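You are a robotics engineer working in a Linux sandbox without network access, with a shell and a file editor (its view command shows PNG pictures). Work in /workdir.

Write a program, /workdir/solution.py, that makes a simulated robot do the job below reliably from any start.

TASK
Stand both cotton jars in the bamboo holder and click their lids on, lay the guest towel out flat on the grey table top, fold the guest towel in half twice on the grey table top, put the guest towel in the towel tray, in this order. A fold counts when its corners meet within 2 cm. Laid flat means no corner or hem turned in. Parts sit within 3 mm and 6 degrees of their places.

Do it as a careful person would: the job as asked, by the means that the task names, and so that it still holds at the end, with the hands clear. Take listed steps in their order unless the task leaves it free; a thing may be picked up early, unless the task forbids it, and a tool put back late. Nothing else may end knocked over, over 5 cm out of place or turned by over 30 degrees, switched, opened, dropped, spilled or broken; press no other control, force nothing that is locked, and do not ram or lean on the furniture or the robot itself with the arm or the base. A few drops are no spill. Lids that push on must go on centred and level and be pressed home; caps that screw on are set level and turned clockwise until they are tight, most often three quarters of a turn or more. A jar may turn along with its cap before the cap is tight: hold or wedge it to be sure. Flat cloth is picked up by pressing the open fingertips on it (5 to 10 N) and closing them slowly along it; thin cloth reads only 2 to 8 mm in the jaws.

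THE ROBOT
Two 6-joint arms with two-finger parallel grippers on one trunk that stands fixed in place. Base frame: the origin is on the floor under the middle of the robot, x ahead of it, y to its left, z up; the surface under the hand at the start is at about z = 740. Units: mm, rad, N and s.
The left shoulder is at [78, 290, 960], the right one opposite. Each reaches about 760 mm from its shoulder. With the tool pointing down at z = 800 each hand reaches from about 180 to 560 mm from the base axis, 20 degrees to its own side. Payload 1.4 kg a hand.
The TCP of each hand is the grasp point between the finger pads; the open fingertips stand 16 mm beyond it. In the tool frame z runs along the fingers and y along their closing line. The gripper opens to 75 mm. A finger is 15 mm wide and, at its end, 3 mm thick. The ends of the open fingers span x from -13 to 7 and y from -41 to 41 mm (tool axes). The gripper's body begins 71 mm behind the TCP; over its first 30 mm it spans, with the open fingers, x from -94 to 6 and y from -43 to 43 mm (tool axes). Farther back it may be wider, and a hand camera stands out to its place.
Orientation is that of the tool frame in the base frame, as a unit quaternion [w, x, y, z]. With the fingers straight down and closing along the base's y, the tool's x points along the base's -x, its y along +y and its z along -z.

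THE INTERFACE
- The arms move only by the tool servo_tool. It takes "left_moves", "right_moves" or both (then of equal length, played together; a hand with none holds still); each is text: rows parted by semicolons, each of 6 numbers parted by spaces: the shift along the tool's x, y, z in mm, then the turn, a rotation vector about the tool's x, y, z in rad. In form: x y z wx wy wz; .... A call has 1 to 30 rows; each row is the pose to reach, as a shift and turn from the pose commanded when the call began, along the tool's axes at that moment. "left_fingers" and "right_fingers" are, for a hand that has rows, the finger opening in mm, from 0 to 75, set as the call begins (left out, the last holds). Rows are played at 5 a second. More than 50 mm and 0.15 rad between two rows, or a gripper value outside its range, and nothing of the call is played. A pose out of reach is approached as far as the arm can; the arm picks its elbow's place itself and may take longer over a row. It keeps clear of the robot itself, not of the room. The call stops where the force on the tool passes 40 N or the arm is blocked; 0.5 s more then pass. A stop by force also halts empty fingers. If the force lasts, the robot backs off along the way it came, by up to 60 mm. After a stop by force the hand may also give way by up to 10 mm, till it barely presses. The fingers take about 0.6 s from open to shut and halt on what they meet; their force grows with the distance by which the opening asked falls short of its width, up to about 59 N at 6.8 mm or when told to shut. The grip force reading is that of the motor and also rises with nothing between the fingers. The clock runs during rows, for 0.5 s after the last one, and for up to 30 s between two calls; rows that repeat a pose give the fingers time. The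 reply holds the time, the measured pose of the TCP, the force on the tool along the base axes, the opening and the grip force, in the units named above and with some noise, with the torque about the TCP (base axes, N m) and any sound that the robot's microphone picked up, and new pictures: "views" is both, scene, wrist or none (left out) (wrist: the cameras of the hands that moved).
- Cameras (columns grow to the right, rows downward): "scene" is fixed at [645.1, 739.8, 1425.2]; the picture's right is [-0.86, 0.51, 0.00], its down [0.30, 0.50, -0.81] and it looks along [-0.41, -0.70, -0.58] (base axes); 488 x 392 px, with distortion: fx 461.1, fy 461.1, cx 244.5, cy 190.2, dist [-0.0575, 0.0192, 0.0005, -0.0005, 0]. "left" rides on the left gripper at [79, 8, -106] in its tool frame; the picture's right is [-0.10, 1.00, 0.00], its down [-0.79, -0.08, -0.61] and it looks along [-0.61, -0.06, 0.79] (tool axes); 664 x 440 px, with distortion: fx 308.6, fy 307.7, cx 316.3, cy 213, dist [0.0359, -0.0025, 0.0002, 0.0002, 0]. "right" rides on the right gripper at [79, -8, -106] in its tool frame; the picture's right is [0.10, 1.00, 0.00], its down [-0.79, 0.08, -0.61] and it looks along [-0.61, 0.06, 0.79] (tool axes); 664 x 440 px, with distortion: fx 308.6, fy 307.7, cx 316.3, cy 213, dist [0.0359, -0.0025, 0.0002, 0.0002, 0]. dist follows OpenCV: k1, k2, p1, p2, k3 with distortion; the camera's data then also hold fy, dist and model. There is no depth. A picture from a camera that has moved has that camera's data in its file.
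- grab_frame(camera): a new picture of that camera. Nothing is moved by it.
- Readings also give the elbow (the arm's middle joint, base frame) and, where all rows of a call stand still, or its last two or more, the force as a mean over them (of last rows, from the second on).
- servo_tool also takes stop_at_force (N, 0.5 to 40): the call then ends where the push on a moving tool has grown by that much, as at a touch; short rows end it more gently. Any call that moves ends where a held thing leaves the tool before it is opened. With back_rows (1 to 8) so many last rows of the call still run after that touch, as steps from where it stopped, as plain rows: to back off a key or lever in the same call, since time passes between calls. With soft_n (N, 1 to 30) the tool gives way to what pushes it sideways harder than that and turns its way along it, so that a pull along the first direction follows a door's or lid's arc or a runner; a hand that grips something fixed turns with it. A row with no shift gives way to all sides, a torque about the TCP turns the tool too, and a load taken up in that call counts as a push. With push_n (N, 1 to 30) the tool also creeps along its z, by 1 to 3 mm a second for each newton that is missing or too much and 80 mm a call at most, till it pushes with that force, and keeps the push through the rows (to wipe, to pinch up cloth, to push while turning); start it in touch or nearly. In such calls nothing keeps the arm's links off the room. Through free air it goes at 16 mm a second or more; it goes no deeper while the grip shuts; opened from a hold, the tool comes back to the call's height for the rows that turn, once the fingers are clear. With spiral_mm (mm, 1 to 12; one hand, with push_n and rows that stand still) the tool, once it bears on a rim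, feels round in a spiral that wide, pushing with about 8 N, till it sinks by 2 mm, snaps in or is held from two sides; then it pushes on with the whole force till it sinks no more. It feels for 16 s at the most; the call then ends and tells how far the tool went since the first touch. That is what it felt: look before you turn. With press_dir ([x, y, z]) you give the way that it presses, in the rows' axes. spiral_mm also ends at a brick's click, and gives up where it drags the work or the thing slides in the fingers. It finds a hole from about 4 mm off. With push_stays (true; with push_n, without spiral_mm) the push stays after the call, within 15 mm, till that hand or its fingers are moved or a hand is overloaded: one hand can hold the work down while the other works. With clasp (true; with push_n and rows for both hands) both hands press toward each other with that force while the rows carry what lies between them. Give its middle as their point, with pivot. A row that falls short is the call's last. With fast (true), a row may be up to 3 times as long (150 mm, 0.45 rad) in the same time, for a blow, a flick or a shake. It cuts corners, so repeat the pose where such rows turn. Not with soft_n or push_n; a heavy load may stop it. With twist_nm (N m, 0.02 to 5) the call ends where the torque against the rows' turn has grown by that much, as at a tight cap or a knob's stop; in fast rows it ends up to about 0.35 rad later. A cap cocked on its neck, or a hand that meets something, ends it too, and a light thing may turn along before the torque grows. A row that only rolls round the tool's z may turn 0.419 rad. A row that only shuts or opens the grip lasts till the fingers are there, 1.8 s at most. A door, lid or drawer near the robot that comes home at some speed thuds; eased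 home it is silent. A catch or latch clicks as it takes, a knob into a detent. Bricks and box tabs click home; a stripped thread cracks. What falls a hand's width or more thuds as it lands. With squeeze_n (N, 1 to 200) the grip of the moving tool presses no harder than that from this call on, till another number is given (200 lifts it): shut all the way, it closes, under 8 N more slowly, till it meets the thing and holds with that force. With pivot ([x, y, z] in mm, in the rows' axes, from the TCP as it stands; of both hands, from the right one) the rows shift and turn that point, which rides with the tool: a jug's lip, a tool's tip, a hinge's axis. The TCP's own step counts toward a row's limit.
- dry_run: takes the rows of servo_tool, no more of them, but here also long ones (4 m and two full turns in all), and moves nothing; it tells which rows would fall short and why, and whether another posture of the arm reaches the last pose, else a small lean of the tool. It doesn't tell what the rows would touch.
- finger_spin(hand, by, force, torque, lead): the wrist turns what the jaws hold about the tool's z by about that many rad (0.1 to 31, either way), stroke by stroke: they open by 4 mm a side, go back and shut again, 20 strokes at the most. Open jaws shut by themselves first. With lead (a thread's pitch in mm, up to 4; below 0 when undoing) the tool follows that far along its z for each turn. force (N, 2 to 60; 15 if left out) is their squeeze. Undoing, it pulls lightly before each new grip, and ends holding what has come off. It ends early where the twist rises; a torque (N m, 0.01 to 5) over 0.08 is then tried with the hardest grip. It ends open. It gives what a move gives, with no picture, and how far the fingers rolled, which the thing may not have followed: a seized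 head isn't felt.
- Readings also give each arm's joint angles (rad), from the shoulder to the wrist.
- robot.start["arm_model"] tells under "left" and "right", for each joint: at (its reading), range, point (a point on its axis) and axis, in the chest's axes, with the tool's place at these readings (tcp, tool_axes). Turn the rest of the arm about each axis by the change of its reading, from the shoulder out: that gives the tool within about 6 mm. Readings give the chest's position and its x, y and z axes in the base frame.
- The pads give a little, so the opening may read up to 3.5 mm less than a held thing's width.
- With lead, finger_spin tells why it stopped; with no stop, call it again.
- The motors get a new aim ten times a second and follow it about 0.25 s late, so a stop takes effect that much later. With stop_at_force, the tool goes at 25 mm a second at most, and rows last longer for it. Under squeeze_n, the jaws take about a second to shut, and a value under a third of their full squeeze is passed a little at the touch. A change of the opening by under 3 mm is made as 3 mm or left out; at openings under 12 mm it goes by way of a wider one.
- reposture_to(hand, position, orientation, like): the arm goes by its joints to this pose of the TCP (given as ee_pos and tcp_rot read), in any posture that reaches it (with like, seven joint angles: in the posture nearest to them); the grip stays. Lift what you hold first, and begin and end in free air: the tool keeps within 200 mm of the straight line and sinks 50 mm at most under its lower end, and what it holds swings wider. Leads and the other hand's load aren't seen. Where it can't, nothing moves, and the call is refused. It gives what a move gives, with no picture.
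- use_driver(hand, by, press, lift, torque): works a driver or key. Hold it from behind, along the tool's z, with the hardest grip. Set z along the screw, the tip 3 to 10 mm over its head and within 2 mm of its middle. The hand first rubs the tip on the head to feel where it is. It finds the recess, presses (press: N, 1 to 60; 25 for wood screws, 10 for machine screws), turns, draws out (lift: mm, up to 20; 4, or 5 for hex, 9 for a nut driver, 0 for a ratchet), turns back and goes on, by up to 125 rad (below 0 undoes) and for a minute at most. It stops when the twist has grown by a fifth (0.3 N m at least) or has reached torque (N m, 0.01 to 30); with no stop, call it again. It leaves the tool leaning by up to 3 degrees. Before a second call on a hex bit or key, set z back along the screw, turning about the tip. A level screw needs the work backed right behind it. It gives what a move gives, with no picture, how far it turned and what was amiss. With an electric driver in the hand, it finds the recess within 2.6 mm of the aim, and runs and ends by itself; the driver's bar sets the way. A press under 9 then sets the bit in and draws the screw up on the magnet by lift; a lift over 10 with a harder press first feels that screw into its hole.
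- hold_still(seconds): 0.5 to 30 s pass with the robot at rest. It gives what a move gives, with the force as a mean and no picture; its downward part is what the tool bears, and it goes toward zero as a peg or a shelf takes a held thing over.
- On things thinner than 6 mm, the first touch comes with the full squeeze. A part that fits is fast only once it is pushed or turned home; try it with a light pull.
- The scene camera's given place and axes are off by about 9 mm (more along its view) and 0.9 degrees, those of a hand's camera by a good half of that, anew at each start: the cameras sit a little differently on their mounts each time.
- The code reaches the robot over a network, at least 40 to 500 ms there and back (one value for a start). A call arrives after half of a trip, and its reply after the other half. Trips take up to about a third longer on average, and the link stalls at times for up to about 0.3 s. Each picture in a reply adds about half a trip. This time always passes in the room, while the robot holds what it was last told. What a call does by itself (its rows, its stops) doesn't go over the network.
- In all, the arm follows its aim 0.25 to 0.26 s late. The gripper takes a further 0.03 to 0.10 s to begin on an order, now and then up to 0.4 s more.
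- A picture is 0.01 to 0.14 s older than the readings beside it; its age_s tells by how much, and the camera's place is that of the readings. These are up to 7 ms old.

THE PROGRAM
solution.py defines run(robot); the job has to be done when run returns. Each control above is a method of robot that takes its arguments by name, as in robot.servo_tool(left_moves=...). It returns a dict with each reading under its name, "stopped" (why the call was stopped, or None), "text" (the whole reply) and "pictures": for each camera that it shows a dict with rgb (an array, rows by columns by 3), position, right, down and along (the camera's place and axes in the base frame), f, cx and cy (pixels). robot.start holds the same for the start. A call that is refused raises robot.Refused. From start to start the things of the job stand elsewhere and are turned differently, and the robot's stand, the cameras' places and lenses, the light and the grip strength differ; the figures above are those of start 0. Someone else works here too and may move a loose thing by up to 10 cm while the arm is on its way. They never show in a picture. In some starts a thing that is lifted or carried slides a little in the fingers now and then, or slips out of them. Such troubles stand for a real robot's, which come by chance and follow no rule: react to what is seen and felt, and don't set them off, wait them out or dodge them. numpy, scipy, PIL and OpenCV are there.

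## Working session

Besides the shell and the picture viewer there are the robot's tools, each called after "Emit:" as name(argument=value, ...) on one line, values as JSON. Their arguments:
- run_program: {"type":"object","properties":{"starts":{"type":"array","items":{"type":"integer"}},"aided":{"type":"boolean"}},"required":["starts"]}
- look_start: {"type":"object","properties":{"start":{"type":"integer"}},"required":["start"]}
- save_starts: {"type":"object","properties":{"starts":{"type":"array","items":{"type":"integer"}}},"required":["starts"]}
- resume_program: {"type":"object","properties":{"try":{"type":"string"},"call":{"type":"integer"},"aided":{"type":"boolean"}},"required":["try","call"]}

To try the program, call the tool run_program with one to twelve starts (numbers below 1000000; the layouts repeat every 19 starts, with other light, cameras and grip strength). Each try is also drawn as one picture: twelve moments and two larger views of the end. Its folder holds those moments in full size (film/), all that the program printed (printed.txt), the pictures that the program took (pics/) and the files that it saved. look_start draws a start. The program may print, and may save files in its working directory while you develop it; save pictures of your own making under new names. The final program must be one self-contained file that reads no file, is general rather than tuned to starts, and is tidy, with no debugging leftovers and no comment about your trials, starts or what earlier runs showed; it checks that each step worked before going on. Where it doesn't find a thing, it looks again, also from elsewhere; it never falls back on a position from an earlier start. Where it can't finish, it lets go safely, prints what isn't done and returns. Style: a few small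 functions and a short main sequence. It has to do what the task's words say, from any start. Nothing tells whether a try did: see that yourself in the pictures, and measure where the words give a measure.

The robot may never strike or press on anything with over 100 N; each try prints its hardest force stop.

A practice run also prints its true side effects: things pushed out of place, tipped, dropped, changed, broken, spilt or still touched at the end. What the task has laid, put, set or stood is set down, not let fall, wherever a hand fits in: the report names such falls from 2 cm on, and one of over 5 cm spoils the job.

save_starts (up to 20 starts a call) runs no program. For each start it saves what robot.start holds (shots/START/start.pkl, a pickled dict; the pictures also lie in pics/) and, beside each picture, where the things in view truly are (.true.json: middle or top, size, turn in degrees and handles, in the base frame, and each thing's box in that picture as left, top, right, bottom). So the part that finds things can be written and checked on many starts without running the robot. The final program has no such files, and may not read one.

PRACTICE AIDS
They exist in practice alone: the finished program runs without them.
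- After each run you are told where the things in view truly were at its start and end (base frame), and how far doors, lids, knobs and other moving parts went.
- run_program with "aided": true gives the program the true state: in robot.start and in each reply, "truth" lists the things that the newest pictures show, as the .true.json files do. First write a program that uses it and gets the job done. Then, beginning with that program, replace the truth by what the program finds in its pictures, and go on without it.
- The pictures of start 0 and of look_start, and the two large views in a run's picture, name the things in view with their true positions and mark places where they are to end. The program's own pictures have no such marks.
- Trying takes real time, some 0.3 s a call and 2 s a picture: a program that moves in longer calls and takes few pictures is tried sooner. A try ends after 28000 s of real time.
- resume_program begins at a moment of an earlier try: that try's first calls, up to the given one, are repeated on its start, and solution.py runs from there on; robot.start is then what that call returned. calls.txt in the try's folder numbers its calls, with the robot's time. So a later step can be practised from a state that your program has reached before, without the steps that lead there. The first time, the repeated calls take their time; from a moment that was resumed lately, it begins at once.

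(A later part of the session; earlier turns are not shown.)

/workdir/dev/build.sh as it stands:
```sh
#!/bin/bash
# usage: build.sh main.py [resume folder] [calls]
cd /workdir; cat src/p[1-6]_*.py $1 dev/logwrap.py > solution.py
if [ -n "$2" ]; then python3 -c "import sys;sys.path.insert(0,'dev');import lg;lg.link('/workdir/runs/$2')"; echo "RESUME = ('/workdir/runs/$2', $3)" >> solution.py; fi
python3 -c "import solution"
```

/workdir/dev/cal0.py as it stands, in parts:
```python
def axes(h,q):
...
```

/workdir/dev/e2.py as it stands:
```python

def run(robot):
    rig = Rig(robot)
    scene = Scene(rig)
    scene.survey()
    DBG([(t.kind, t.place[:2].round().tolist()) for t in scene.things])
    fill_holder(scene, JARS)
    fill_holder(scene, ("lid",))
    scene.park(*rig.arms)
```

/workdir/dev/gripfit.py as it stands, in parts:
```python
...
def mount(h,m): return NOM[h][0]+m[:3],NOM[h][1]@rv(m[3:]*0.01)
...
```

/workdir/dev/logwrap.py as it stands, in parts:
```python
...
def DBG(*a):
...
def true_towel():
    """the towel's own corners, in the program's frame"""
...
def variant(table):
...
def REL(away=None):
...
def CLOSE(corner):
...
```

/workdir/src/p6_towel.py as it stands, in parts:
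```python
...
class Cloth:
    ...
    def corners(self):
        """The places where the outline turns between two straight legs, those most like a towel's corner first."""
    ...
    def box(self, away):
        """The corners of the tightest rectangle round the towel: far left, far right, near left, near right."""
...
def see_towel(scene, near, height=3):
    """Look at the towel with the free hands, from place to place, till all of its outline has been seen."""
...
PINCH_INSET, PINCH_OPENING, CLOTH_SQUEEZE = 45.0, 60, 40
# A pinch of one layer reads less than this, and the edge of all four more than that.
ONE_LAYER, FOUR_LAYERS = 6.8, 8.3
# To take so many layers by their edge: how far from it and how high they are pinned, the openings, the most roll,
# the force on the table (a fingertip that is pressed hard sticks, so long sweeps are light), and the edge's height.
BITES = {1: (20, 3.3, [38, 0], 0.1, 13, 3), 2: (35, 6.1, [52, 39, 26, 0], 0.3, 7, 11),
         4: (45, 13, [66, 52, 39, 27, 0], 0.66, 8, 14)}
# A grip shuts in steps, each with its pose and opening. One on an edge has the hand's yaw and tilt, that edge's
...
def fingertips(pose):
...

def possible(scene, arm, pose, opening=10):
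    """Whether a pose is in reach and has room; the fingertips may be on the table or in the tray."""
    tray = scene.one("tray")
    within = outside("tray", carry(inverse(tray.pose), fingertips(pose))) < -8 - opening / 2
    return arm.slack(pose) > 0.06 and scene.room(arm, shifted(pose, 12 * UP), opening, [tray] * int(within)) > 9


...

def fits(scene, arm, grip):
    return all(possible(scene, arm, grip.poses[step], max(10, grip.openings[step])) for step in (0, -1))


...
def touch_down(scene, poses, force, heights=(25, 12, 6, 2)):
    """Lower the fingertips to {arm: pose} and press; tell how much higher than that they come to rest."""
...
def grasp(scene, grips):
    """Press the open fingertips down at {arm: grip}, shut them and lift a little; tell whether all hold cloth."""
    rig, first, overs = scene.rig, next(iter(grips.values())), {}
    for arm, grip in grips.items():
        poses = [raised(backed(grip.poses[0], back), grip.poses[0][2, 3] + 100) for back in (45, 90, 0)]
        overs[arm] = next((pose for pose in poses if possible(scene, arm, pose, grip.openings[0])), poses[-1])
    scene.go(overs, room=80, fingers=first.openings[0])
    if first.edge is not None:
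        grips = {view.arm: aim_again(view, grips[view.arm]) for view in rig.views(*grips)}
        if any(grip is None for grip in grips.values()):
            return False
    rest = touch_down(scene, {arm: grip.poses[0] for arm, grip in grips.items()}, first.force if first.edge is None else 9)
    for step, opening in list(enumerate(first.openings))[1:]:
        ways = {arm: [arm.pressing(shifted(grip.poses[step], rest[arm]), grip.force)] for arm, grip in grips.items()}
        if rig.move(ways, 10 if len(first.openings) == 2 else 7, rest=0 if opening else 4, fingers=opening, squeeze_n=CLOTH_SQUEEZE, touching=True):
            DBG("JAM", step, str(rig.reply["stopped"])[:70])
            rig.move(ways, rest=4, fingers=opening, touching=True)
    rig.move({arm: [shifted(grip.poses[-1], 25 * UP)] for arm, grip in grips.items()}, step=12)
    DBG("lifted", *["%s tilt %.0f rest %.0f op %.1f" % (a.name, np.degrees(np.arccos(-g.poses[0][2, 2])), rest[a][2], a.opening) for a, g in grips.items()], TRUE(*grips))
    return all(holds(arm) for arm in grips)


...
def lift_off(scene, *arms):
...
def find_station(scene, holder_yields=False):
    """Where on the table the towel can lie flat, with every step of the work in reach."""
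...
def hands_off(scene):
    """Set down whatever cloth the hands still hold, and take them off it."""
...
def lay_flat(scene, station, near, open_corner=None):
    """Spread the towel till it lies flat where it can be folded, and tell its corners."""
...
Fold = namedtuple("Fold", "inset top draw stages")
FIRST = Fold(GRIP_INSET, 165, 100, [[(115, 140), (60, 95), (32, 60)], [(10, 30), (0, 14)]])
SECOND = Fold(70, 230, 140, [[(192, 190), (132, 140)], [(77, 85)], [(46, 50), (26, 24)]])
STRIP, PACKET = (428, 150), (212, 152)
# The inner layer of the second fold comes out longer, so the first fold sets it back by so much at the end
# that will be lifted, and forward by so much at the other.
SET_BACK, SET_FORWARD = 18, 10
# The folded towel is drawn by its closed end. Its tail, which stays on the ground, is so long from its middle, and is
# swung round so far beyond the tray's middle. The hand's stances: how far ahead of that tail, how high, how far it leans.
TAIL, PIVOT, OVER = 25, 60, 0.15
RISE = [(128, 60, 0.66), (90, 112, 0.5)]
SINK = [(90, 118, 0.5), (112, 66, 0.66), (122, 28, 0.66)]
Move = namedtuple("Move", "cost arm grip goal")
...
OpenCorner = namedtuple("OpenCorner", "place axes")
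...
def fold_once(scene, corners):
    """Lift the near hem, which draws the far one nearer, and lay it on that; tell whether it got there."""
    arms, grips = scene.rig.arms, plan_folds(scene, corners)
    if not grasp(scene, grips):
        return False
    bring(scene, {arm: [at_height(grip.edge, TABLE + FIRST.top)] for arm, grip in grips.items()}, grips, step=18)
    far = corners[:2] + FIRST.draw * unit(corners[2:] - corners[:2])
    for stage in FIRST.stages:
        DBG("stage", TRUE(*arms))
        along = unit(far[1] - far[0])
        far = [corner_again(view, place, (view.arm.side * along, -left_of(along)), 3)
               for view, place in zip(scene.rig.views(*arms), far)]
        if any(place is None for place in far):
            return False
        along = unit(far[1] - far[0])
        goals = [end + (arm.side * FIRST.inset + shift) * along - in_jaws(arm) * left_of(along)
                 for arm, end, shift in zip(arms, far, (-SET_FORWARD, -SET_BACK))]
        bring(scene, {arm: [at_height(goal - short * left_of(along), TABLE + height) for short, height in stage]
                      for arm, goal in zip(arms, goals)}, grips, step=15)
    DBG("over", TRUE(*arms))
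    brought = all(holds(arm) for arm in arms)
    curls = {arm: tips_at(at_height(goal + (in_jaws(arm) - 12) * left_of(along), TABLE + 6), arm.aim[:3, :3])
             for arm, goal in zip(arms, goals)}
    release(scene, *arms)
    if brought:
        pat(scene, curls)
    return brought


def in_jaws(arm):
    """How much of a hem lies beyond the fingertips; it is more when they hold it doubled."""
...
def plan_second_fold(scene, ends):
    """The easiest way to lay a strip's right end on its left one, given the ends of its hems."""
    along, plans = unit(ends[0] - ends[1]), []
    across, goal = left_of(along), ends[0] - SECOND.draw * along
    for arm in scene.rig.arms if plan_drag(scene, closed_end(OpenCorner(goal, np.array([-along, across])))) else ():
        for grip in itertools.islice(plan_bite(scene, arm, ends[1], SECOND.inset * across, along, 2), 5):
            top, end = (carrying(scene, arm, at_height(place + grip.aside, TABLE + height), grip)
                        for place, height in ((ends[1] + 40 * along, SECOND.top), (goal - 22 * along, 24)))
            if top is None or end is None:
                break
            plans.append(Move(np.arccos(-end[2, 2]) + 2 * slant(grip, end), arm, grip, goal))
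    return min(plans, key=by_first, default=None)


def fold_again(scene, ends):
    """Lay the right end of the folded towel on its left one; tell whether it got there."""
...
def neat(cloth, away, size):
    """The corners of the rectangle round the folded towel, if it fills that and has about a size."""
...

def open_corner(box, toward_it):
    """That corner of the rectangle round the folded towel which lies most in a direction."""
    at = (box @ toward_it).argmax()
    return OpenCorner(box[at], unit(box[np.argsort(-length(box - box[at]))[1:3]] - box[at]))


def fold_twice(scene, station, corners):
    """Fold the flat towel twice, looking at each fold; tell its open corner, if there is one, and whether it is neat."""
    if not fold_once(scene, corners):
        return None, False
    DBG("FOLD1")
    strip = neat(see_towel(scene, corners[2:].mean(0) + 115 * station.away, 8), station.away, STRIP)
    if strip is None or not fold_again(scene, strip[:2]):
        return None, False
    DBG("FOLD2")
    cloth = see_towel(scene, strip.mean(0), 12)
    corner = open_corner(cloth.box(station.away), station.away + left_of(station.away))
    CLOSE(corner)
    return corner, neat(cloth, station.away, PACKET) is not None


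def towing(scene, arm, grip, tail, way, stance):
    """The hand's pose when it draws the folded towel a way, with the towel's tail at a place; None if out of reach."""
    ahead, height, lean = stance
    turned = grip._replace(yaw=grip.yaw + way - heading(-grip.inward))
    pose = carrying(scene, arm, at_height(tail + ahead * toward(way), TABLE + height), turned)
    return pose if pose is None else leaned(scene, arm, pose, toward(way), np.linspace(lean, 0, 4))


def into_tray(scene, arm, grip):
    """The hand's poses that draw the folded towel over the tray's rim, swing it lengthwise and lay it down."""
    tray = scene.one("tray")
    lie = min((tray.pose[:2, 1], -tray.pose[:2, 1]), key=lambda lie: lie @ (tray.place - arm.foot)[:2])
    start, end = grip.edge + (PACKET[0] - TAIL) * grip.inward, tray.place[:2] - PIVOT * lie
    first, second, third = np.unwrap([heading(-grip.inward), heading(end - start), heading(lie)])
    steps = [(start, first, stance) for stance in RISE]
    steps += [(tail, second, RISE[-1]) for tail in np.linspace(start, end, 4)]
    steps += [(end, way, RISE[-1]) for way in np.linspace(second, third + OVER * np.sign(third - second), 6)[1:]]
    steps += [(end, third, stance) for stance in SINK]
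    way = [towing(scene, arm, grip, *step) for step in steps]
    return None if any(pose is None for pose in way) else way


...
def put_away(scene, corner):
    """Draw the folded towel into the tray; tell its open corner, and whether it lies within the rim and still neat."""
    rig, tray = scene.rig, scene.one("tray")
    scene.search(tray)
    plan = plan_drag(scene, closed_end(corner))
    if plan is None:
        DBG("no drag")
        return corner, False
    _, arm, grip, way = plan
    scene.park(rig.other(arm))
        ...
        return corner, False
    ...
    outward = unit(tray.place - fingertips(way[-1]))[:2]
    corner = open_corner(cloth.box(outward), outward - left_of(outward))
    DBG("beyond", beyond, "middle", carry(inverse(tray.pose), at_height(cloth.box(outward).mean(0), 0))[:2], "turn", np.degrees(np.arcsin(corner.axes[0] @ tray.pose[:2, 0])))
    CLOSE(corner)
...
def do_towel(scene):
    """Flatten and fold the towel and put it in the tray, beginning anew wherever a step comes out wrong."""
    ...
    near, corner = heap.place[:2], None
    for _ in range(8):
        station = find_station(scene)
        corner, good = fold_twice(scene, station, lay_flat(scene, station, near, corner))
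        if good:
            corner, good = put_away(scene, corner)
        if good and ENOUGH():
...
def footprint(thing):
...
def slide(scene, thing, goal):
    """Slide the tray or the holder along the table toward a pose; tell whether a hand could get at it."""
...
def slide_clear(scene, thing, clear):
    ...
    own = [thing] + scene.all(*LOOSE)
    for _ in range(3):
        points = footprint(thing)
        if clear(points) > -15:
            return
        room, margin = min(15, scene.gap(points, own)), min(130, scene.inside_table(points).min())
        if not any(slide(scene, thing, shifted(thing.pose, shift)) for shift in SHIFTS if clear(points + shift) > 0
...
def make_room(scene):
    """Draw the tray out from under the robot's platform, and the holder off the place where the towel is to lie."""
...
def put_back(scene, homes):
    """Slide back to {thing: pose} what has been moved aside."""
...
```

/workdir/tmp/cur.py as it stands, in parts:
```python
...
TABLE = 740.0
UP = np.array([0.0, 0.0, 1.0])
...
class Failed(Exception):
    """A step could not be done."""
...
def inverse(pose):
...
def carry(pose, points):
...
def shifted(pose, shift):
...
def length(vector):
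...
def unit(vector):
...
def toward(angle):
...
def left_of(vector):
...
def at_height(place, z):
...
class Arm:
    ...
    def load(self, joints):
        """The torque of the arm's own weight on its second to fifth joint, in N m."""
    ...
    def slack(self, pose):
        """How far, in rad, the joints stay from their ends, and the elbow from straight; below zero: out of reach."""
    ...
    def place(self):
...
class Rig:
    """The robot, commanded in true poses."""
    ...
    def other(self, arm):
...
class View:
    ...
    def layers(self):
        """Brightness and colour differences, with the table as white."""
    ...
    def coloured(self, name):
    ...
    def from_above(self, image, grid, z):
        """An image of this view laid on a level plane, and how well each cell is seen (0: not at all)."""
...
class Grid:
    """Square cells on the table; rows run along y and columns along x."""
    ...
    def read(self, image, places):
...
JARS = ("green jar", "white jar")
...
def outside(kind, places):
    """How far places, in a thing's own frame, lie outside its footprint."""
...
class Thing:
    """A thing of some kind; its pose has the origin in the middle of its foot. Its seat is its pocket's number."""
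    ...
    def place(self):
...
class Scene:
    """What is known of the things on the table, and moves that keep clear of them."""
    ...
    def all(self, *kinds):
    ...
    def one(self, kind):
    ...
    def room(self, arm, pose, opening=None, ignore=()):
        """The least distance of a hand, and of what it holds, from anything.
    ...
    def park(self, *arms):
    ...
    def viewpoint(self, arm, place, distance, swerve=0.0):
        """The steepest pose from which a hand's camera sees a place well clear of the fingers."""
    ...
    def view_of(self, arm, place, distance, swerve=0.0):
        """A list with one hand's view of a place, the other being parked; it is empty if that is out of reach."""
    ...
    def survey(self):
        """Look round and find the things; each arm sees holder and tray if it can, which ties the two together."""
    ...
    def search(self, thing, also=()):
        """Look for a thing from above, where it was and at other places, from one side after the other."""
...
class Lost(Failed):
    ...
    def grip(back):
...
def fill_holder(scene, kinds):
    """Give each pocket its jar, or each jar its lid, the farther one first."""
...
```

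```bash
cd /workdir; cat > tmp/t76.py <<'E'
import sys,pickle,numpy as np,glob
# first jump of each thing in each full run, with the distance of the nearest hand
for d in sorted(glob.glob('runs/0[4-9]*')):
    try: L=pickle.load(open(d+'/log.pkl','rb'))
    except Exception: continue
    if L[0][2].get('clock',0)>1: continue
    last={};out=[]
    for k,(n,a,r) in enumerate(L[:70]):
        for t in r.get('truth') or []:
            if 'centre' not in t: continue
            c=np.array(t['centre'][:3])
            if t['name'] in last and last[t['name']] is not None:
                j=np.linalg.norm((c-last[t['name']][0])[:2])
                if j>20:
                    near=min(np.linalg.norm(np.array(L[i][2][h+'_ee_pos'])-last[t['name']][0]) for i in range(last[t['name']][1],k+1) for h in('left','right'))
                    if near>75: out.append('%s@%d %.0f (hand %.0f)'%(t['name'],k,j,near))
            last[t['name']]=(c,k)
    if out: print(d[5:],out)
E
python3 tmp/t76.py | cut -c1-200 | head -60
```

```text
052_start20 ['bamboo lid@0 141 (hand 423)', 'bamboo lid@1 141 (hand 375)', 'bamboo lid@1 141 (hand 394)', 'bamboo lid@2 141 (hand 429)', 'bamboo lid@2 141 (hand 394)', 'bamboo lid@3 141 (hand 363)', '
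052_start21 ['bamboo lid@0 350 (hand 397)', 'bamboo lid@1 350 (hand 243)', 'bamboo lid@1 350 (hand 444)', 'bamboo lid@2 350 (hand 250)', 'bamboo lid@2 350 (hand 444)', 'bamboo lid@3 350 (hand 247)', '
052_start23 ['bamboo lid@0 90 (hand 310)', 'bamboo lid@1 90 (hand 239)', 'bamboo lid@1 90 (hand 241)', 'bamboo lid@2 90 (hand 239)', 'bamboo lid@2 90 (hand 241)', 'bamboo lid@3 90 (hand 239)', 'bamboo
052_start24 ['bamboo lid@0 195 (hand 303)', 'bamboo lid@1 195 (hand 239)', 'bamboo lid@1 195 (hand 339)', 'bamboo lid@2 195 (hand 239)', 'bamboo lid@2 195 (hand 338)', 'bamboo lid@3 195 (hand 239)', '
052_start26 ['bamboo lid@0 207 (hand 287)', 'bamboo lid@1 207 (hand 274)', 'bamboo lid@1 207 (hand 250)', 'bamboo lid@2 207 (hand 274)', 'bamboo lid@2 207 (hand 250)', 'bamboo lid@3 207 (hand 274)', '
052_start27 ['bamboo lid@0 242 (hand 446)', 'bamboo lid@1 242 (hand 376)', 'bamboo lid@1 242 (hand 515)', 'bamboo lid@2 242 (hand 411)', 'bamboo lid@2 242 (hand 515)', 'bamboo lid@3 242 (hand 342)', '
052_start28 ['bamboo lid@0 124 (hand 310)', 'bamboo lid@1 124 (hand 337)', 'bamboo lid@1 124 (hand 375)', 'bamboo lid@2 124 (hand 337)', 'bamboo lid@2 124 (hand 375)', 'bamboo lid@3 124 (hand 306)', '
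052_start29 ['bamboo lid@0 227 (hand 363)', 'bamboo lid@1 227 (hand 291)', 'bamboo lid@1 227 (hand 414)', 'bamboo lid@2 227 (hand 381)', 'bamboo lid@2 227 (hand 414)', 'bamboo lid@3 227 (hand 381)', '
052_start30 ['bamboo lid@0 132 (hand 247)', 'bamboo lid@1 132 (hand 213)', 'bamboo lid@1 132 (hand 266)', 'bamboo lid@2 132 (hand 305)', 'bamboo lid@2 132 (hand 266)', 'bamboo lid@3 132 (hand 305)', '
052_start31 ['bamboo lid@0 173 (hand 464)', 'bamboo lid@1 173 (hand 350)', 'bamboo lid@1 173 (hand 544)', 'bamboo lid@2 173 (hand 537)', 'bamboo lid@2 173 (hand 544)', 'bamboo lid@3 173 (hand 537)', '
052_start34 ['bamboo lid@0 264 (hand 325)', 'bamboo lid@1 264 (hand 213)', 'bamboo lid@1 264 (hand 352)', 'bamboo lid@2 264 (hand 243)', 'bamboo lid@2 264 (hand 352)', 'bamboo lid@3 264 (hand 243)', '
052_start35 ['bamboo lid@0 280 (hand 320)', 'bamboo lid@1 280 (hand 289)', 'bamboo lid@1 280 (hand 236)', 'bamboo lid@2 280 (hand 353)', 'bamboo lid@2 280 (hand 236)', 'bamboo lid@3 280 (hand 301)', '
074_start40 ['bamboo lid@0 350 (hand 392)', 'bamboo lid@1 350 (hand 215)', 'bamboo lid@1 350 (hand 445)', 'bamboo lid@2 350 (hand 250)', 'bamboo lid@2 350 (hand 445)', 'bamboo lid@3 350 (hand 250)', '
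074_start42 ['bamboo lid@0 90 (hand 218)', 'bamboo lid@1 90 (hand 224)', 'bamboo lid@1 90 (hand 242)', 'bamboo lid@2 90 (hand 239)', 'bamboo lid@2 90 (hand 242)', 'bamboo lid@3 90 (hand 239)', 'bamboo
074_start43 ['bamboo lid@0 195 (hand 265)', 'bamboo lid@1 195 (hand 239)', 'bamboo lid@1 195 (hand 339)', 'bamboo lid@2 195 (hand 239)', 'bamboo lid@2 195 (hand 339)', 'bamboo lid@3 195 (hand 239)', '
074_start44 ['bamboo lid@0 277 (hand 284)', 'bamboo lid@1 277 (hand 238)', 'bamboo lid@1 277 (hand 455)', 'bamboo lid@2 277 (hand 326)', 'bamboo lid@2 277 (hand 455)', 'bamboo lid@3 277 (hand 326)', '
074_start46 ['bamboo lid@0 242 (hand 433)', 'bamboo lid@1 242 (hand 376)', 'bamboo lid@1 242 (hand 512)', 'bamboo lid@2 242 (hand 410)', 'bamboo lid@2 242 (hand 512)', 'bamboo lid@3 242 (hand 342)', '
074_start47 ['bamboo lid@0 124 (hand 248)', 'bamboo lid@1 124 (hand 234)', 'bamboo lid@1 124 (hand 373)', 'bamboo lid@2 124 (hand 335)', 'bamboo lid@2 124 (hand 373)', 'bamboo lid@3 124 (hand 308)', '
074_start49 ['bamboo lid@0 132 (hand 230)', 'bamboo lid@1 132 (hand 219)', 'bamboo lid@1 132 (hand 267)', 'bamboo lid@2 132 (hand 305)', 'bamboo lid@2 132 (hand 267)', 'bamboo lid@3 132 (hand 305)', '
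074_start53 ['bamboo lid@0 264 (hand 276)', 'bamboo lid@1 264 (hand 244)', 'bamboo lid@1 264 (hand 352)', 'bamboo lid@2 264 (hand 244)', 'bamboo lid@2 264 (hand 352)', 'bamboo lid@3 264 (hand 244)', '
074_start54 ['bamboo lid@0 280 (hand 301)', 'bamboo lid@1 280 (hand 316)', 'bamboo lid@1 280 (hand 238)', 'bamboo lid@2 280 (hand 354)', 'bamboo lid@2 280 (hand 238)', 'bamboo lid@3 280 (hand 295)', '
074_start55 ['bamboo lid@0 329 (hand 491)', 'bamboo lid@1 329 (hand 237)', 'bamboo lid@1 329 (hand 468)', 'bamboo lid@2 329 (hand 237)', 'bamboo lid@2 329 (hand 468)', 'bamboo lid@3 329 (hand 237)', '
074_start57 ['bamboo lid@0 107 (hand 280)', 'bamboo lid@1 107 (hand 267)', 'bamboo lid@1 107 (hand 283)', 'bamboo lid@2 107 (hand 307)', 'bamboo lid@2 107 (hand 283)', 'bamboo lid@3 107 (hand 307)', '
074_start58 ['bamboo lid@0 141 (hand 423)', 'bamboo lid@1 141 (hand 374)', 'bamboo lid@1 141 (hand 397)', 'bamboo lid@2 141 (hand 432)', 'bamboo lid@2 141 (hand 397)', 'bamboo lid@3 141 (hand 359)', '
083_start36 ['bamboo lid@0 329 (hand 480)', 'bamboo lid@1 329 (hand 237)', 'bamboo lid@1 329 (hand 470)', 'bamboo lid@2 329 (hand 237)', 'bamboo lid@2 329 (hand 470)', 'bamboo lid@3 329 (hand 237)', '
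083_start39 ['bamboo lid@0 141 (hand 425)', 'bamboo lid@1 141 (hand 376)', 'bamboo lid@1 141 (hand 397)', 'bamboo lid@2 141 (hand 431)', 'bamboo lid@2 141 (hand 397)', 'bamboo lid@3 141 (hand 361)', '
083_start41 ['bamboo lid@0 83 (hand 437)', 'bamboo lid@1 83 (hand 305)', 'bamboo lid@1 83 (hand 311)', 'bamboo lid@2 83 (hand 305)', 'bamboo lid@2 83 (hand 311)', 'bamboo lid@3 83 (hand 261)', 'bamboo
083_start45 ['bamboo lid@0 207 (hand 261)', 'bamboo lid@1 207 (hand 271)', 'bamboo lid@1 207 (hand 248)', 'bamboo lid@2 207 (hand 271)', 'bamboo lid@2 207 (hand 248)', 'bamboo lid@3 207 (hand 271)', '
083_start48 ['bamboo lid@0 227 (hand 297)', 'bamboo lid@1 227 (hand 220)', 'bamboo lid@1 227 (hand 414)', 'bamboo lid@2 227 (hand 381)', 'bamboo lid@2 227 (hand 414)', 'bamboo lid@3 227 (hand 381)', '
083_start59 ['bamboo lid@0 350 (hand 330)', 'bamboo lid@1 350 (hand 235)', 'bamboo lid@1 350 (hand 445)', 'bamboo lid@2 350 (hand 250)', 'bamboo lid@2 350 (hand 445)', 'bamboo lid@3 350 (hand 249)', '
083_start61 ['bamboo lid@0 90 (hand 218)', 'bamboo lid@1 90 (hand 225)', 'bamboo lid@1 90 (hand 242)', 'bamboo lid@2 90 (hand 239)', 'bamboo lid@2 90 (hand 242)', 'bamboo lid@3 90 (hand 239)', 'bamboo
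083_start62 ['bamboo lid@0 195 (hand 257)', 'bamboo lid@1 195 (hand 224)', 'bamboo lid@1 195 (hand 339)', 'bamboo lid@2 195 (hand 238)', 'bamboo lid@2 195 (hand 339)', 'bamboo lid@3 195 (hand 238)', '
083_start65 ['bamboo lid@0 242 (hand 448)', 'bamboo lid@1 242 (hand 376)', 'bamboo lid@1 242 (hand 513)', 'bamboo lid@2 242 (hand 411)', 'bamboo lid@2 242 (hand 513)', 'bamboo lid@3 242 (hand 342)', '
083_start72 ['bamboo lid@0 264 (hand 242)', 'bamboo lid@1 264 (hand 243)', 'bamboo lid@1 264 (hand 351)', 'bamboo lid@2 264 (hand 243)', 'bamboo lid@2 264 (hand 351)', 'bamboo lid@3 264 (hand 243)', '
083_start73 ['bamboo lid@0 280 (hand 301)', 'bamboo lid@1 280 (hand 319)', 'bamboo lid@1 280 (hand 238)', 'bamboo lid@2 280 (hand 355)', 'bamboo lid@2 280 (hand 238)', 'bamboo lid@3 280 (hand 298)', '
083_start76 ['bamboo lid@0 107 (hand 297)', 'bamboo lid@1 107 (hand 291)', 'bamboo lid@1 107 (hand 283)', 'bamboo lid@2 107 (hand 307)', 'bamboo lid@2 107 (hand 283)', 'bamboo lid@3 107 (hand 307)', '
090_start77 ['bamboo lid@0 141 (hand 423)', 'bamboo lid@1 141 (hand 374)', 'bamboo lid@1 141 (hand 396)', 'bamboo lid@2 141 (hand 431)', 'bamboo lid@2 141 (hand 396)', 'bamboo lid@3 141 (hand 359)', '
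090_start79 ['bamboo lid@0 83 (hand 435)', 'bamboo lid@1 83 (hand 304)', 'bamboo lid@1 83 (hand 310)', 'bamboo lid@2 83 (hand 304)', 'bamboo lid@2 83 (hand 311)', 'bamboo lid@3 83 (hand 260)', 'bamboo
090_start80 ['bamboo lid@0 90 (hand 351)', 'bamboo lid@1 90 (hand 240)', 'bamboo lid@1 90 (hand 243)', 'bamboo lid@2 90 (hand 240)', 'bamboo lid@2 90 (hand 243)', 'bamboo lid@3 90 (hand 240)', 'bamboo
090_start81 ['bamboo lid@0 195 (hand 266)', 'bamboo lid@1 195 (hand 223)', 'bamboo lid@1 195 (hand 338)', 'bamboo lid@2 195 (hand 236)', 'bamboo lid@2 195 (hand 338)', 'bamboo lid@3 195 (hand 236)', '
090_start82 ['bamboo lid@0 277 (hand 294)', 'bamboo lid@1 277 (hand 293)', 'bamboo lid@1 277 (hand 452)', 'bamboo lid@2 277 (hand 327)', 'bamboo lid@2 277 (hand 452)', 'bamboo lid@3 277 (hand 327)', '
090_start84 ['bamboo lid@0 242 (hand 472)', 'bamboo lid@1 242 (hand 376)', 'bamboo lid@1 242 (hand 512)', 'bamboo lid@2 242 (hand 410)', 'bamboo lid@2 242 (hand 512)', 'bamboo lid@3 242 (hand 341)', '
090_start86 ['bamboo lid@0 227 (hand 340)', 'bamboo lid@1 227 (hand 282)', 'bamboo lid@1 227 (hand 413)', 'bamboo lid@2 227 (hand 381)', 'bamboo lid@2 227 (hand 413)', 'bamboo lid@3 227 (hand 381)', '
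090_start88 ['bamboo lid@0 173 (hand 450)', 'bamboo lid@1 173 (hand 332)', 'bamboo lid@1 173 (hand 544)', 'bamboo lid@2 173 (hand 536)', 'bamboo lid@2 173 (hand 544)', 'bamboo lid@3 173 (hand 536)', '
090_start91 ['bamboo lid@0 264 (hand 341)', 'bamboo lid@1 264 (hand 214)', 'bamboo lid@1 264 (hand 351)', 'bamboo lid@2 264 (hand 243)', 'bamboo lid@2 264 (hand 351)', 'bamboo lid@3 264 (hand 243)', '
090_start92 ['bamboo lid@0 280 (hand 301)', 'bamboo lid@1 280 (hand 301)', 'bamboo lid@1 280 (hand 236)', 'bamboo lid@2 280 (hand 352)', 'bamboo lid@2 280 (hand 236)', 'bamboo lid@3 280 (hand 302)', '
090_start95 ['bamboo lid@0 107 (hand 287)', 'bamboo lid@1 107 (hand 286)', 'bamboo lid@1 107 (hand 284)', 'bamboo lid@2 107 (hand 308)', 'bamboo lid@2 107 (hand 284)', 'bamboo lid@3 107 (hand 308)', '
090_start97 ['bamboo lid@0 350 (hand 344)', 'bamboo lid@1 350 (hand 227)', 'bamboo lid@1 350 (hand 444)', 'bamboo lid@2 350 (hand 250)', 'bamboo lid@2 350 (hand 444)', 'bamboo lid@3 350 (hand 249)', '
```

```bash
cd /workdir; sed -i "s/if 'centre' not in t: continue/if 'centre' not in t or 'lid' in t['name']: continue/" tmp/t76.py; python3 tmp/t76.py | cut -c1-160 | head -40
```

```text
052_start35 ['bamboo holder@31 79 (hand 80)']
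074_start53 ['cotton pad jar@44 90 (hand 98)']
074_start54 ['bamboo holder@35 76 (hand 79)']
083_start45 ['cotton pad jar@27 81 (hand 102)']
083_start73 ['bamboo holder@33 77 (hand 79)']
090_start77 ['cotton pad jar@27 71 (hand 105)']
090_start79 ['cotton bud jar@23 64 (hand 108)']
090_start92 ['cotton bud jar@25 86 (hand 116)', 'bamboo holder@39 76 (hand 80)']
```

```bash
cd /workdir; cp -r src src_0430; python3 - <<'E'
import re
p='src/p6_towel.py';s=open(p).read()
def rep(a,b):
    global s
    assert s.count(a)==1,(s.count(a),a)
    s=s.replace(a,b)
rep('''# A pinch of one layer reads less than this, and the edge of all four more than that.
ONE_LAYER, FOUR_LAYERS = 6.8, 8.3
''','''# A pinch of one layer reads less than this.
ONE_LAYER = 6.8
''')
rep('''2: (35, 6.1, [52, 39, 26, 0], 0.3, 7, 11),
         4: (45, 13, [66, 52, 39, 27, 0], 0.66, 8, 14)}''','''2: (22, 6.1, [40, 28, 17, 0], 0.4, 7, 11),
         4: (35, 13, [56, 43, 31, 22, 0], 0.66, 8, 14)}''')
rep('''def possible(scene, arm, pose, opening=10):
    """Whether a pose is in reach and has room; the fingertips may be on the table or in the tray."""
    tray = scene.one("tray")
    within = outside("tray", carry(inverse(tray.pose), fingertips(pose))) < -8 - opening / 2
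    return arm.slack(pose) > 0.06 and scene.room(arm, shifted(pose, 12 * UP), opening, [tray] * int(within)) > 9
''','''def possible(scene, arm, pose, opening=10, slack=0.06, room=9):
    """Whether a pose is in reach and has room; the fingertips may be on the table or in the tray."""
    tray = scene.one("tray")
    within = outside("tray", carry(inverse(tray.pose), fingertips(pose))) < -8 - opening / 2
    return arm.slack(pose) > slack and scene.room(arm, shifted(pose, 12 * UP), opening, [tray] * int(within)) > room
''')
rep('''def fits(scene, arm, grip):
    return all(possible(scene, arm, grip.poses[step], max(10, grip.openings[step])) for step in (0, -1))
''','''def fits(scene, arm, grip, **margins):
    return all(possible(scene, arm, grip.poses[step], max(10, grip.openings[step]), **margins) for step in (0, -1))
''')
rep('''        if any(grip is None for grip in grips.values()):
            return False
    rest = touch_down(scene, {arm: grip.poses[0] for arm, grip in grips.items()}, first.force if first.edge is None else 9)
''','''        if not all(grip and fits(scene, arm, grip, slack=-0.1, room=2) for arm, grip in grips.items()):
            DBG("no fit", [g is None for g in grips.values()])
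            return False
    rest = touch_down(scene, {arm: grip.poses[0] for arm, grip in grips.items()}, first.force if first.edge is None else 9)
    if first.edge is not None and max(high[2] for high in rest.values()) > 16:
        DBG("too high", rest.values())
        lift_off(scene, *grips)
        return False
''')
rep('''SECOND = Fold(70, 230, 140, [[(192, 190), (132, 140)], [(77, 85)], [(46, 50), (26, 24)]])''',
    '''SECOND = Fold(45, 230, 140, [[(192, 190), (132, 140)], [(77, 85)], [(36, 50), (-1, 24)]])''')
rep('''# The inner layer of the second fold comes out longer, so the first fold sets it back by so much at the end
# that will be lifted, and forward by so much at the other.
SET_BACK, SET_FORWARD = 18, 10
''','''# The inner layer of the second fold comes out longer, so the first fold lays it this far toward the end that stays.
INNER_SHIFT = 13
''')
rep('''        goals = [end + (arm.side * FIRST.inset + shift) * along - in_jaws(arm) * left_of(along)
                 for arm, end, shift in zip(arms, far, (-SET_FORWARD, -SET_BACK))]
''','''        goals = [end + (arm.side * FIRST.inset - INNER_SHIFT) * along - in_jaws(arm) * left_of(along)
                 for arm, end in zip(arms, far)]
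''')
rep("TAIL, PIVOT, OVER = 25, 60, 0.15","TAIL, PIVOT, OVER, LAG = 25, 75, 0.15, 25")
rep("SINK = [(90, 118, 0.5), (112, 66, 0.66), (122, 28, 0.66)]","SINK = [(90, 118, 0.5), (122, 66, 0.66), (138, 28, 0.66)]")
rep('''    steps += [(tail, second, RISE[-1]) for tail in np.linspace(start, end, 4)]
    steps += [(end, way, RISE[-1]) for way in''','''    beyond = end + LAG * toward(second)
    steps += [(tail, second, RISE[-1]) for tail in np.linspace(start, beyond, 4)]
    steps += [(beyond, way, RISE[-1]) for way in''')
rep("(goal - 22 * along, 24)))","(goal + 4 * along, 24)))")
rep('''def open_corner(box, toward_it):''','''def view_down_on(scene, place):
    """A close view from as nearly straight above a place as a hand gets."""
    poses = ((arm, swerve, scene.viewpoint(arm, place, 255, swerve))
             for arm, swerve in itertools.product(scene.rig.arms, np.radians(np.arange(-105, 106, 15))))
    steepness = [(unit(carry(pose, arm.mount[:3, 3]) - place)[2], arm, swerve) for arm, swerve, pose in poses if pose is not None]
    if not steepness:
        raise Failed("the towel is out of sight")
    _, arm, swerve = max(steepness, key=by_first)
    return scene.view_of(arm, place, 255, swerve)[0]


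def corners_apart(scene, corner, height):
    """How far apart the layers' corners lie: the tip of the smooth top layer, and what shows of those under it."""
    view = view_down_on(scene, at_height(corner.place + 25 * corner.axes.sum(0), TABLE + 12))
    grid = Grid((30, 30), 55, 1)
    own, grid.places = grid.places, (corner.place + grid.places @ corner.axes).astype(np.float32)
    light, teal = (view.from_above(image, grid, TABLE + height)[0] for image in (view.layers["light"], view.coloured("teal")))
    teal = cv2.morphologyEx((teal > 0.5).astype(np.uint8), cv2.MORPH_OPEN, np.ones((3, 3), np.uint8))
    slope = np.hypot(*np.gradient(cv2.GaussianBlur(np.log(light + 0.02), (0, 0), 1)))
    smooth = cv2.morphologyEx(teal * (slope < 0.03), cv2.MORPH_OPEN, cv2.getStructuringElement(cv2.MORPH_ELLIPSE, (5, 5)))
    patches = cv2.connectedComponents(smooth, connectivity=4)[1]
    inner = patches[(smooth > 0) & (abs(own - 60) < 15).all(-1)]
    if not len(inner):
        return np.inf
    top, whole = own[patches == np.bincount(inner).argmax()], own[teal > 0]
    tips = np.vstack([top[top.sum(1).argmin()] - 2.5, whole[(whole @ [[2, 1, 1], [1, 1, 2]]).argmin(0)]])
    SEEN_CORNER(view, corner, height, tips)
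    return length(tips[:, None] - tips).max()


def open_corner(box, toward_it):''')
rep('''    DBG("FOLD1")
    strip = neat(see_towel(scene, corners[2:].mean(0) + 115 * station.away, 8), station.away, STRIP)
    if strip is None or not fold_again(scene, strip[:2]):
        return None, False
    DBG("FOLD2")
    cloth = see_towel(scene, strip.mean(0), 12)
    corner = open_corner(cloth.box(station.away), station.away + left_of(station.away))
    CLOSE(corner)
    return corner, neat(cloth, station.away, PACKET) is not None
''','''    DBG("FOLD1")
    strip = neat(see_towel(scene, corners[2:].mean(0) + 115 * station.away, 8), station.away, STRIP)
    if strip is not None:
        DBG("APART1", [round(corners_apart(scene, open_corner(strip, station.away + side * left_of(station.away)), 10)) for side in (1, -1)], REL())
    if strip is None or not fold_again(scene, strip[:2]):
        return None, False
    DBG("FOLD2")
    return check_packet(scene, see_towel(scene, strip.mean(0), 12), station.away, left_of(station.away), 18)


def check_packet(scene, cloth, ahead, aside, height):
    """The open corner of the twice folded towel, which lies ahead and aside, and whether all its corners meet there."""
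    corner = open_corner(cloth.box(ahead), ahead + aside)
    DBG('CORNER', corner.place.round(1).tolist(), corner.axes.round(3).tolist())
    tidy = neat(cloth, ahead, PACKET) is not None
    wing = OpenCorner(corner.place + PACKET[1] * corner.axes[1], corner.axes * [[1], [-1]])
    gaps = corners_apart(scene, corner, height), corners_apart(scene, wing, height)
    DBG("APART", np.round(gaps), REL())
    return corner, tidy and gaps[0] < 18
''')
rep('''    corner = open_corner(cloth.box(outward), outward - left_of(outward))
''','''    corner, good = check_packet(scene, cloth, outward, -left_of(outward), 24)
''')
rep('''    CLOSE(corner)
    return corner, neat(cloth, outward, PACKET) is not None and beyond < 0
''','''    return corner, good and beyond < 0
''')
rep('''    for _ in range(8):
        station = find_station(scene)
        corner, good = fold_twice(scene, station, lay_flat(scene, station, near, corner))
        if good:
''','''    for tries_left in reversed(range(8)):
        station = find_station(scene)
        corner, good = fold_twice(scene, station, lay_flat(scene, station, near, corner))
        if corner is not None and (good or not tries_left or ALWAYS):
''')
rep('''        for _ in range(3):
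            if length(footprint(Thing(thing.kind, home)) - footprint(thing)).max() > 35:
                scene.search(thing)
                if slide(scene, thing, home):
                    scene.search(thing)''','''        for tries_left in reversed(range(4)):
            scene.search(thing)
            if length(footprint(Thing(thing.kind, home)) - footprint(thing)).max() < 35:
                break
            if not tries_left or not slide(scene, thing, home):
                DBG("not back", thing.kind, thing.place - home[:3, 3])
                break''')
open(p,'w').write(s)
E
cat >> dev/logwrap.py <<'E'
ALWAYS = True
def SEEN_CORNER(view, corner, height, tips):
    t = true_towel()
    rec = dict(call=len(LOG.log) - 1, arm=view.arm.name, cam=view.camera, place=corner.place, axes=corner.axes, height=height, tips=tips, true=t and t[0])
    with open('corners.pkl', 'ab') as f: pickle.dump(rec, f)
E
cat > dev/e47.py <<'E'

def run(robot):
    global SCENE, BUDGET, AGAIN, LAG, OVER
    BUDGET, AGAIN = 2500, 1900
    LAG, OVER = variant([(25, 0.15), (35, 0.3)])
    rig = Rig(robot)
    SCENE = scene = Scene(rig)
    scene.survey()
    homes = {thing: thing.pose for thing in scene.all("tray", "holder")}
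    fill_holder(scene, JARS)
    fill_holder(scene, ("lid",))
    DBG("ROOM")
    make_room(scene)
    DBG("TOWEL")
    try:
        do_towel(scene)
    except TimeUp:
        print("time up")
        hands_off(scene)
    put_back(scene, homes)
    scene.park(*rig.arms)
E
head -30 tmp/t13.py; dev/build.sh dev/e47.py
```

```text
import sys,json,glob,pickle,time;sys.path.insert(0,'/workdir/dev')
import replay,numpy as np,cv2
S=replay.load();S.DBG=lambda*a:print(*a,end=' ')
from montage import montage
NAME={'bamboo holder':'holder','towel tray':'tray','grey table top':'table'}
def layout(s):
    T={}
    for f in glob.glob(f'/workdir/shots/{s}/pics/*.true.json')+glob.glob(f'/workdir/shots/{s+19}/pics/*.true.json'):
        for t in json.load(open(f))['things']:
            c=t.get('centre',t.get('top'))
            if t['name'] in NAME: T[NAME[t['name']]]=S.Thing(NAME[t['name']],S.frame([c[0],c[1],740],S.about_z(np.radians(t['yaw']))))
            if t['name']=='guest towel':tw=np.array(t['own_corners'])
    class R: start=pickle.load(open(f'/workdir/shots/{s}/start.pkl','rb'))
    sc=S.Scene(S.Rig(R));sc.things=list(T.values())
    if not sc.all('tray'): sc.things.append(S.Thing('tray',sc.one('table').pose@S.frame([375,-150,0])))
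    far=max(S.pockets(sc),key=lambda p:S.reach_to(sc,p));a=min(sc.rig.arms,key=lambda a:a.distance(far))
    if a.distance(far)>665: sc.one('holder').pose=S.shifted(sc.one('holder').pose,S.at_height(-S.toward(a.bearing(far))*(a.distance(far)-655),0))
    for p in S.pockets(sc): sc.things+=[S.Thing('green jar',S.frame(p)),S.Thing('lid',S.frame(p+[0,0,64]))]
    return sc,tw
if __name__=='__main__':
  ims=[]
  for s in range(19):
    sc,tw=layout(s);t0=time.time();print(s,end=' ')
    im=np.full((300,400,3),255,np.uint8);px=lambda p:np.stack([200-np.asarray(p)[...,1]/4,260-np.asarray(p)[...,0]/4],-1).round().astype(np.int32)
    for t in sc.things:
        z=S.KINDS[t.kind].size
        if len(z)==2: cv2.polylines(im,[px(S.carry(t.pose,np.array([[1,1,0],[1,-1,0],[-1,-1,0],[-1,1,0]])*[z[0]/2,z[1]/2,0]))],True,(0,0,0))
    cv2.rectangle(im,px([168,437]).tolist(),px([-68,-437]).tolist(),(150,150,150))
    for a in sc.rig.arms: cv2.circle(im,px(a.foot).tolist(),660//4,(255,200,200))
    for k,p in enumerate(tw):cv2.circle(im,px(p).tolist(),2,(0,0,255) if k==2 else (0,160,0),-1)
```

```bash
cd /workdir; cat dev/replay.py | head -20; python3 tmp/t53.py 2>&1 | cut -c1-260; sed 's/^ims=\[\]/ims=[];S.LAG,S.OVER=35,0.3/' tmp/t53.py > tmp/t53b.py; python3 tmp/t53b.py 2>&1 | sed 's/.*station \([^ ]*\) .*f2/\1 f2/' | cut -c1-120
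```

```text
"""Offline replay of a logged run with the present source; hooks by monkeypatching."""
import sys,os;sys.path.insert(0,'/workdir/dev');sys.path.insert(0,'/workdir')
import lg
def load(main='dev/e2.py'):
    import glob,types
    src=''.join(open(f).read() for f in sorted(glob.glob('/workdir/src/p[1-6]_*.py')))+open('/workdir/'+main).read()+open('/workdir/dev/logwrap.py').read()
    open('/workdir/tmp/cur.py','w').write(src)
    sys.path.insert(0,'/workdir/tmp');import cur
    return cur
def replay(S,run,upto=10**6):
    F='/workdir/runs/'+run;lg.link(F)
    S.LOG=S.Logged(None,F,upto)
    try:S._run(S.LOG)
    except KeyboardInterrupt:pass
0 station 7.078314052127401 [430. -55.] 0.0 slide holder [16.5 93.6  0. ] left 10.0 station 13.438130324316521 [430. -70.] 0.0 f2 right tilt 0 lift 0 [37, 28, 28, 28, 9, -11, -2, 19, 28, 28, 28, 28, 37, 37] slide holder [-16.4 -93.6  -0. ] left 10.0 1.3s
1 slide tray [-16.5 -93.6   0. ] right 0.0 station 1.5648673135323625 [ 460. -235.] 10.0 slide holder [72.8 61.1  0. ] right 45.0 station 4.027904464299425 [ 445. -250.] 10.0 f2 right tilt 6 lift 0 [37, 28, 28, 28, 28, -5, 0, 9, 28, 28, 28, 28, 37, 37] slide h
2 station 7.588393438990501 [430. -55.] 0.0 slide holder [47.5 82.3  0. ] left 0.0 station 12.803805043341653 [430. -70.] 0.0 f2 right tilt 0 lift 0 [37, 28, 28, 28, 9, -11, -2, 19, 28, 28, 28, 28, 37, 37] slide holder [-47.4 -82.3   0. ] left 0.0 1.0s
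3 slide tray [-16.5 -93.6   0. ] right 0.0 station -5.489737377541816 [ 445. -250.] 10.0 slide holder [185.   0.   0.] right 38.0 station 2.7958247636879627 [ 445. -250.] 10.0 f2 right tilt 6 lift 0 [37, 28, 28, 28, 28, -5, 0, 9, 28, 28, 28, 28, 37, 37] slide 
4 station 12.034674494957374 [ 430. -100.] 0.0 station 14.327607692401106 [ 430. -130.] 0.0 f2 right tilt 0 lift 0 [37, 28, 28, 28, 0, -29, -20, -1, 29, 28, 28, 28, 37, 37] 1.3s
5 station 7.252117259294315 [430.  80.] 0.0 slide holder [47.5 82.3  0. ] left 29.999999999999996 station 10.681216586215543 [430.  65.] 0.0 f2 right tilt 12 lift 0 [37, 28, 28, 28, 28, 28, 28, 28, 28, 28, 28, 28, 25, 25] slide holder [-47.4 -82.3   0. ] left 
6 station 9.772302117433865 [430. 140.] 0.0 station 11.87655154963281 [430. 125.] 0.0 f2 right tilt 18 lift 0 [37, 40, 40, 28, 28, 28, 28, 28, 28, 28, 28, 28, 25, 12] 1.4s
7 station 8.529507364762814 [430. -55.] 0.0 slide holder [95.  0. -0.] left 38.0 station 14.470535860366708 [415.   5.] 0.0 f2 right tilt 12 lift 0 [37, 28, 28, 28, 19, -11, -2, 19, 28, 28, 28, 28, 37, 37] slide holder [-94.9  -0.    0. ] left 38.0 1.8s
8 slide tray [ -24.3 -137.9    0. ] right 0.0 station -1.2834880488548799 [ 460. -235.] 10.0 slide holder [185.  -0.   0.] right 50.0 station 4.0441702631732275 [ 445. -250.] 10.0 f2 right tilt 6 lift 0 [37, 28, 28, 28, 28, -5, 0, 9, 28, 28, 28, 28, 37, 37] sl
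9 station 11.40148275981278 [445. -10.] 0.0 slide holder [17.5 30.3  0. ] left 10.0 station 12.849927720974543 [445. -25.] 0.0 f2 right tilt 12 lift 0 [37, 28, 28, 28, 0, -16, -8, 28, 28, 28, 28, 28, 37, 37] 0.9s
10 station 8.360683956698617 [430.  35.] 0.0 slide holder [40.  69.3 -0. ] left 0.0 station 11.877190540267144 [445.  20.] 0.0 f2 right tilt 12 lift 0 [37, 28, 28, 28, 28, 19, 28, 28, 28, 28, 28, 28, 37, 25] slide holder [-39.9 -69.3   0. ] left 10.0 0.7s
11 station 10.941023356246218 [430.  35.] 0.0 slide holder [ 6.1 34.5  0. ] left 20.0 station 11.685463921427047 [445.  20.] 0.0 f2 right tilt 12 lift 0 [37, 28, 28, 28, 28, 0, 19, 28, 28, 28, 28, 28, 37, 37] 0.8s
12 station 8.260512286122866 [430.  80.] 0.0 slide holder [ 8.7 49.2  0. ] left 0.0 station 9.532006256564278 [430.  65.] 0.0 f2 right tilt 12 lift 0 [37, 28, 34, 28, 28, 9, 28, 28, 28, 28, 28, 28, 37, 37] slide holder [ -8.6 -49.2  -0. ] left 0.0 0.9s
13 station 10.209030989017998 [430. -55.] 0.0 slide holder [ 8.7 49.2 -0. ] left 10.0 station 13.499555319383065 [430. -70.] 0.0 f2 right tilt 0 lift 0 [37, 28, 28, 28, 9, -11, -2, 19, 28, 28, 28, 28, 37, 37] slide holder [ -8.6 -49.3   0. ] left 10.0 1.3s
14 station 13.522433881246506 [430. -40.] 0.0 station 14.549855972900781 [430. -70.] 0.0 f2 right tilt 0 lift 0 [37, 28, 28, 28, 9, -11, -2, 19, 28, 28, 28, 28, 37, 37] 0.9s
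15 station 11.538983272787165 [445.   5.] 0.0 slide holder [50. -0. -0.] left 50.0 station 16.068399387616445 [430.   5.] 0.0 f2 right tilt 12 lift 0 [37, 28, 28, 28, 0, -28, -46, -10, 37, 28, 28, 28, 37, 37] slide holder [-49.9  -0.    0. ] left 50.0 2.3s
16 station 8.403355718626498 [430.   5.] 0.0 slide holder [80.  0.  0.] left 45.0 station 13.015829153004162 [430.   5.] 0.0 f2 right tilt 12 lift 0 [37, 28, 28, 28, -3, -46, -36, -6, 32, 44, 34, 34, 37, 37] slide holder [-79.9  -0.    0. ] left 45.0 2.4s
17 station 17.4531942620882 [430.  50.] 0.0 station 20.154743723539898 [430.  50.] 0.0 f2 right tilt 12 lift 0 [37, 28, 28, 28, 28, 0, 19, 28, 28, 28, 28, 28, 37, 37] 1.0s
18 station 10.716395217733332 [430. 140.] 0.0 station 13.570464779179808 [430. 140.] 0.0 f2 left tilt 30 lift 0 [43, 40, 37, 28, 28, 28, 28, 28, 28, 28, 28, 28, 25, 12] 1.5s
13.438130324316521 f2 right tilt 0 lift 0 [37, 28, 28, 28, 9, -8, -2, 19, 28, 28, 28, 28, 37, 37] slide holder [-16.4 -9
4.027904464299425 f2 right tilt 6 lift 0 [37, 28, 28, 28, 28, -5, -5, 9, 28, 28, 28, 28, 37, 37] slide holder [-72.7 -61
12.803805043341653 f2 right tilt 0 lift 0 [37, 28, 28, 28, 9, -8, -2, 19, 28, 28, 28, 28, 37, 37] slide holder [-47.4 -8
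2.7958247636879627 f2 right tilt 6 lift 0 [37, 28, 28, 28, 28, -5, -5, 9, 28, 28, 28, 28, 37, 37] slide holder [-184.9  
14.327607692401106 f2 right tilt 0 lift 0 [37, 28, 28, 28, 0, -29, -20, -1, 30, 28, 28, 28, 37, 37] 0.9s
10.681216586215543 f2 right tilt 12 lift 0 [37, 28, 28, 28, 28, 19, 28, 28, 28, 28, 28, 28, 25, 25] slide holder [-47.4 
11.87655154963281 f2 right tilt 18 lift 0 [37, 40, 40, 28, 28, 28, 28, 28, 28, 28, 28, 28, 25, 12] 1.2s
14.470535860366708 f2 right tilt 12 lift 0 [37, 28, 28, 28, 19, -8, -11, 19, 28, 28, 28, 28, 37, 37] slide holder [-94.9
4.0441702631732275 f2 right tilt 6 lift 0 [37, 28, 28, 28, 28, -5, -5, 9, 28, 28, 28, 28, 37, 37] slide holder [-184.9  
12.849927720974543 f2 right tilt 12 lift 0 [37, 28, 28, 28, 0, -11, -3, 29, 28, 28, 28, 28, 37, 37] 1.1s
11.877190540267144 f2 right tilt 12 lift 0 [37, 28, 28, 28, 28, 19, 28, 28, 28, 28, 28, 28, 37, 25] slide holder [-39.9 
11.685463921427047 f2 right tilt 12 lift 0 [37, 28, 28, 28, 28, 0, 19, 28, 28, 28, 28, 28, 37, 37] 0.8s
9.532006256564278 f2 right tilt 12 lift 0 [37, 28, 34, 28, 28, 0, 28, 28, 28, 28, 28, 28, 37, 37] slide holder [ -8.6 -4
13.499555319383065 f2 right tilt 0 lift 0 [37, 28, 28, 28, 9, -8, -2, 19, 28, 28, 28, 28, 37, 37] slide holder [ -8.6 -4
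14.549855972900781 f2 right tilt 0 lift 0 [37, 28, 28, 28, 9, -8, -2, 19, 28, 28, 28, 28, 37, 37] 0.9s
16.068399387616445 f2 right tilt 12 lift 0 [37, 28, 28, 28, 0, -34, -10, -9, 37, 28, 28, 28, 37, 37] slide holder [-49.9
13.015829153004162 f2 right tilt 12 lift 0 [37, 28, 28, 28, -3, -53, -39, -4, 34, 45, 34, 34, 37, 37] slide holder [-79.
20.154743723539898 f2 right tilt 12 lift 0 [37, 28, 28, 28, 28, 0, 19, 28, 28, 28, 28, 28, 37, 37] 0.8s
13.570464779179808 f2 left tilt 30 lift 0 [43, 40, 37, 28, 28, 28, 28, 28, 28, 28, 28, 28, 25, 12] 1.0s
```

```bash
cd /workdir; rm -rf tmp/queue; mkdir tmp/queue; dev/build.sh dev/e47.py
```

```text
(no output)
```

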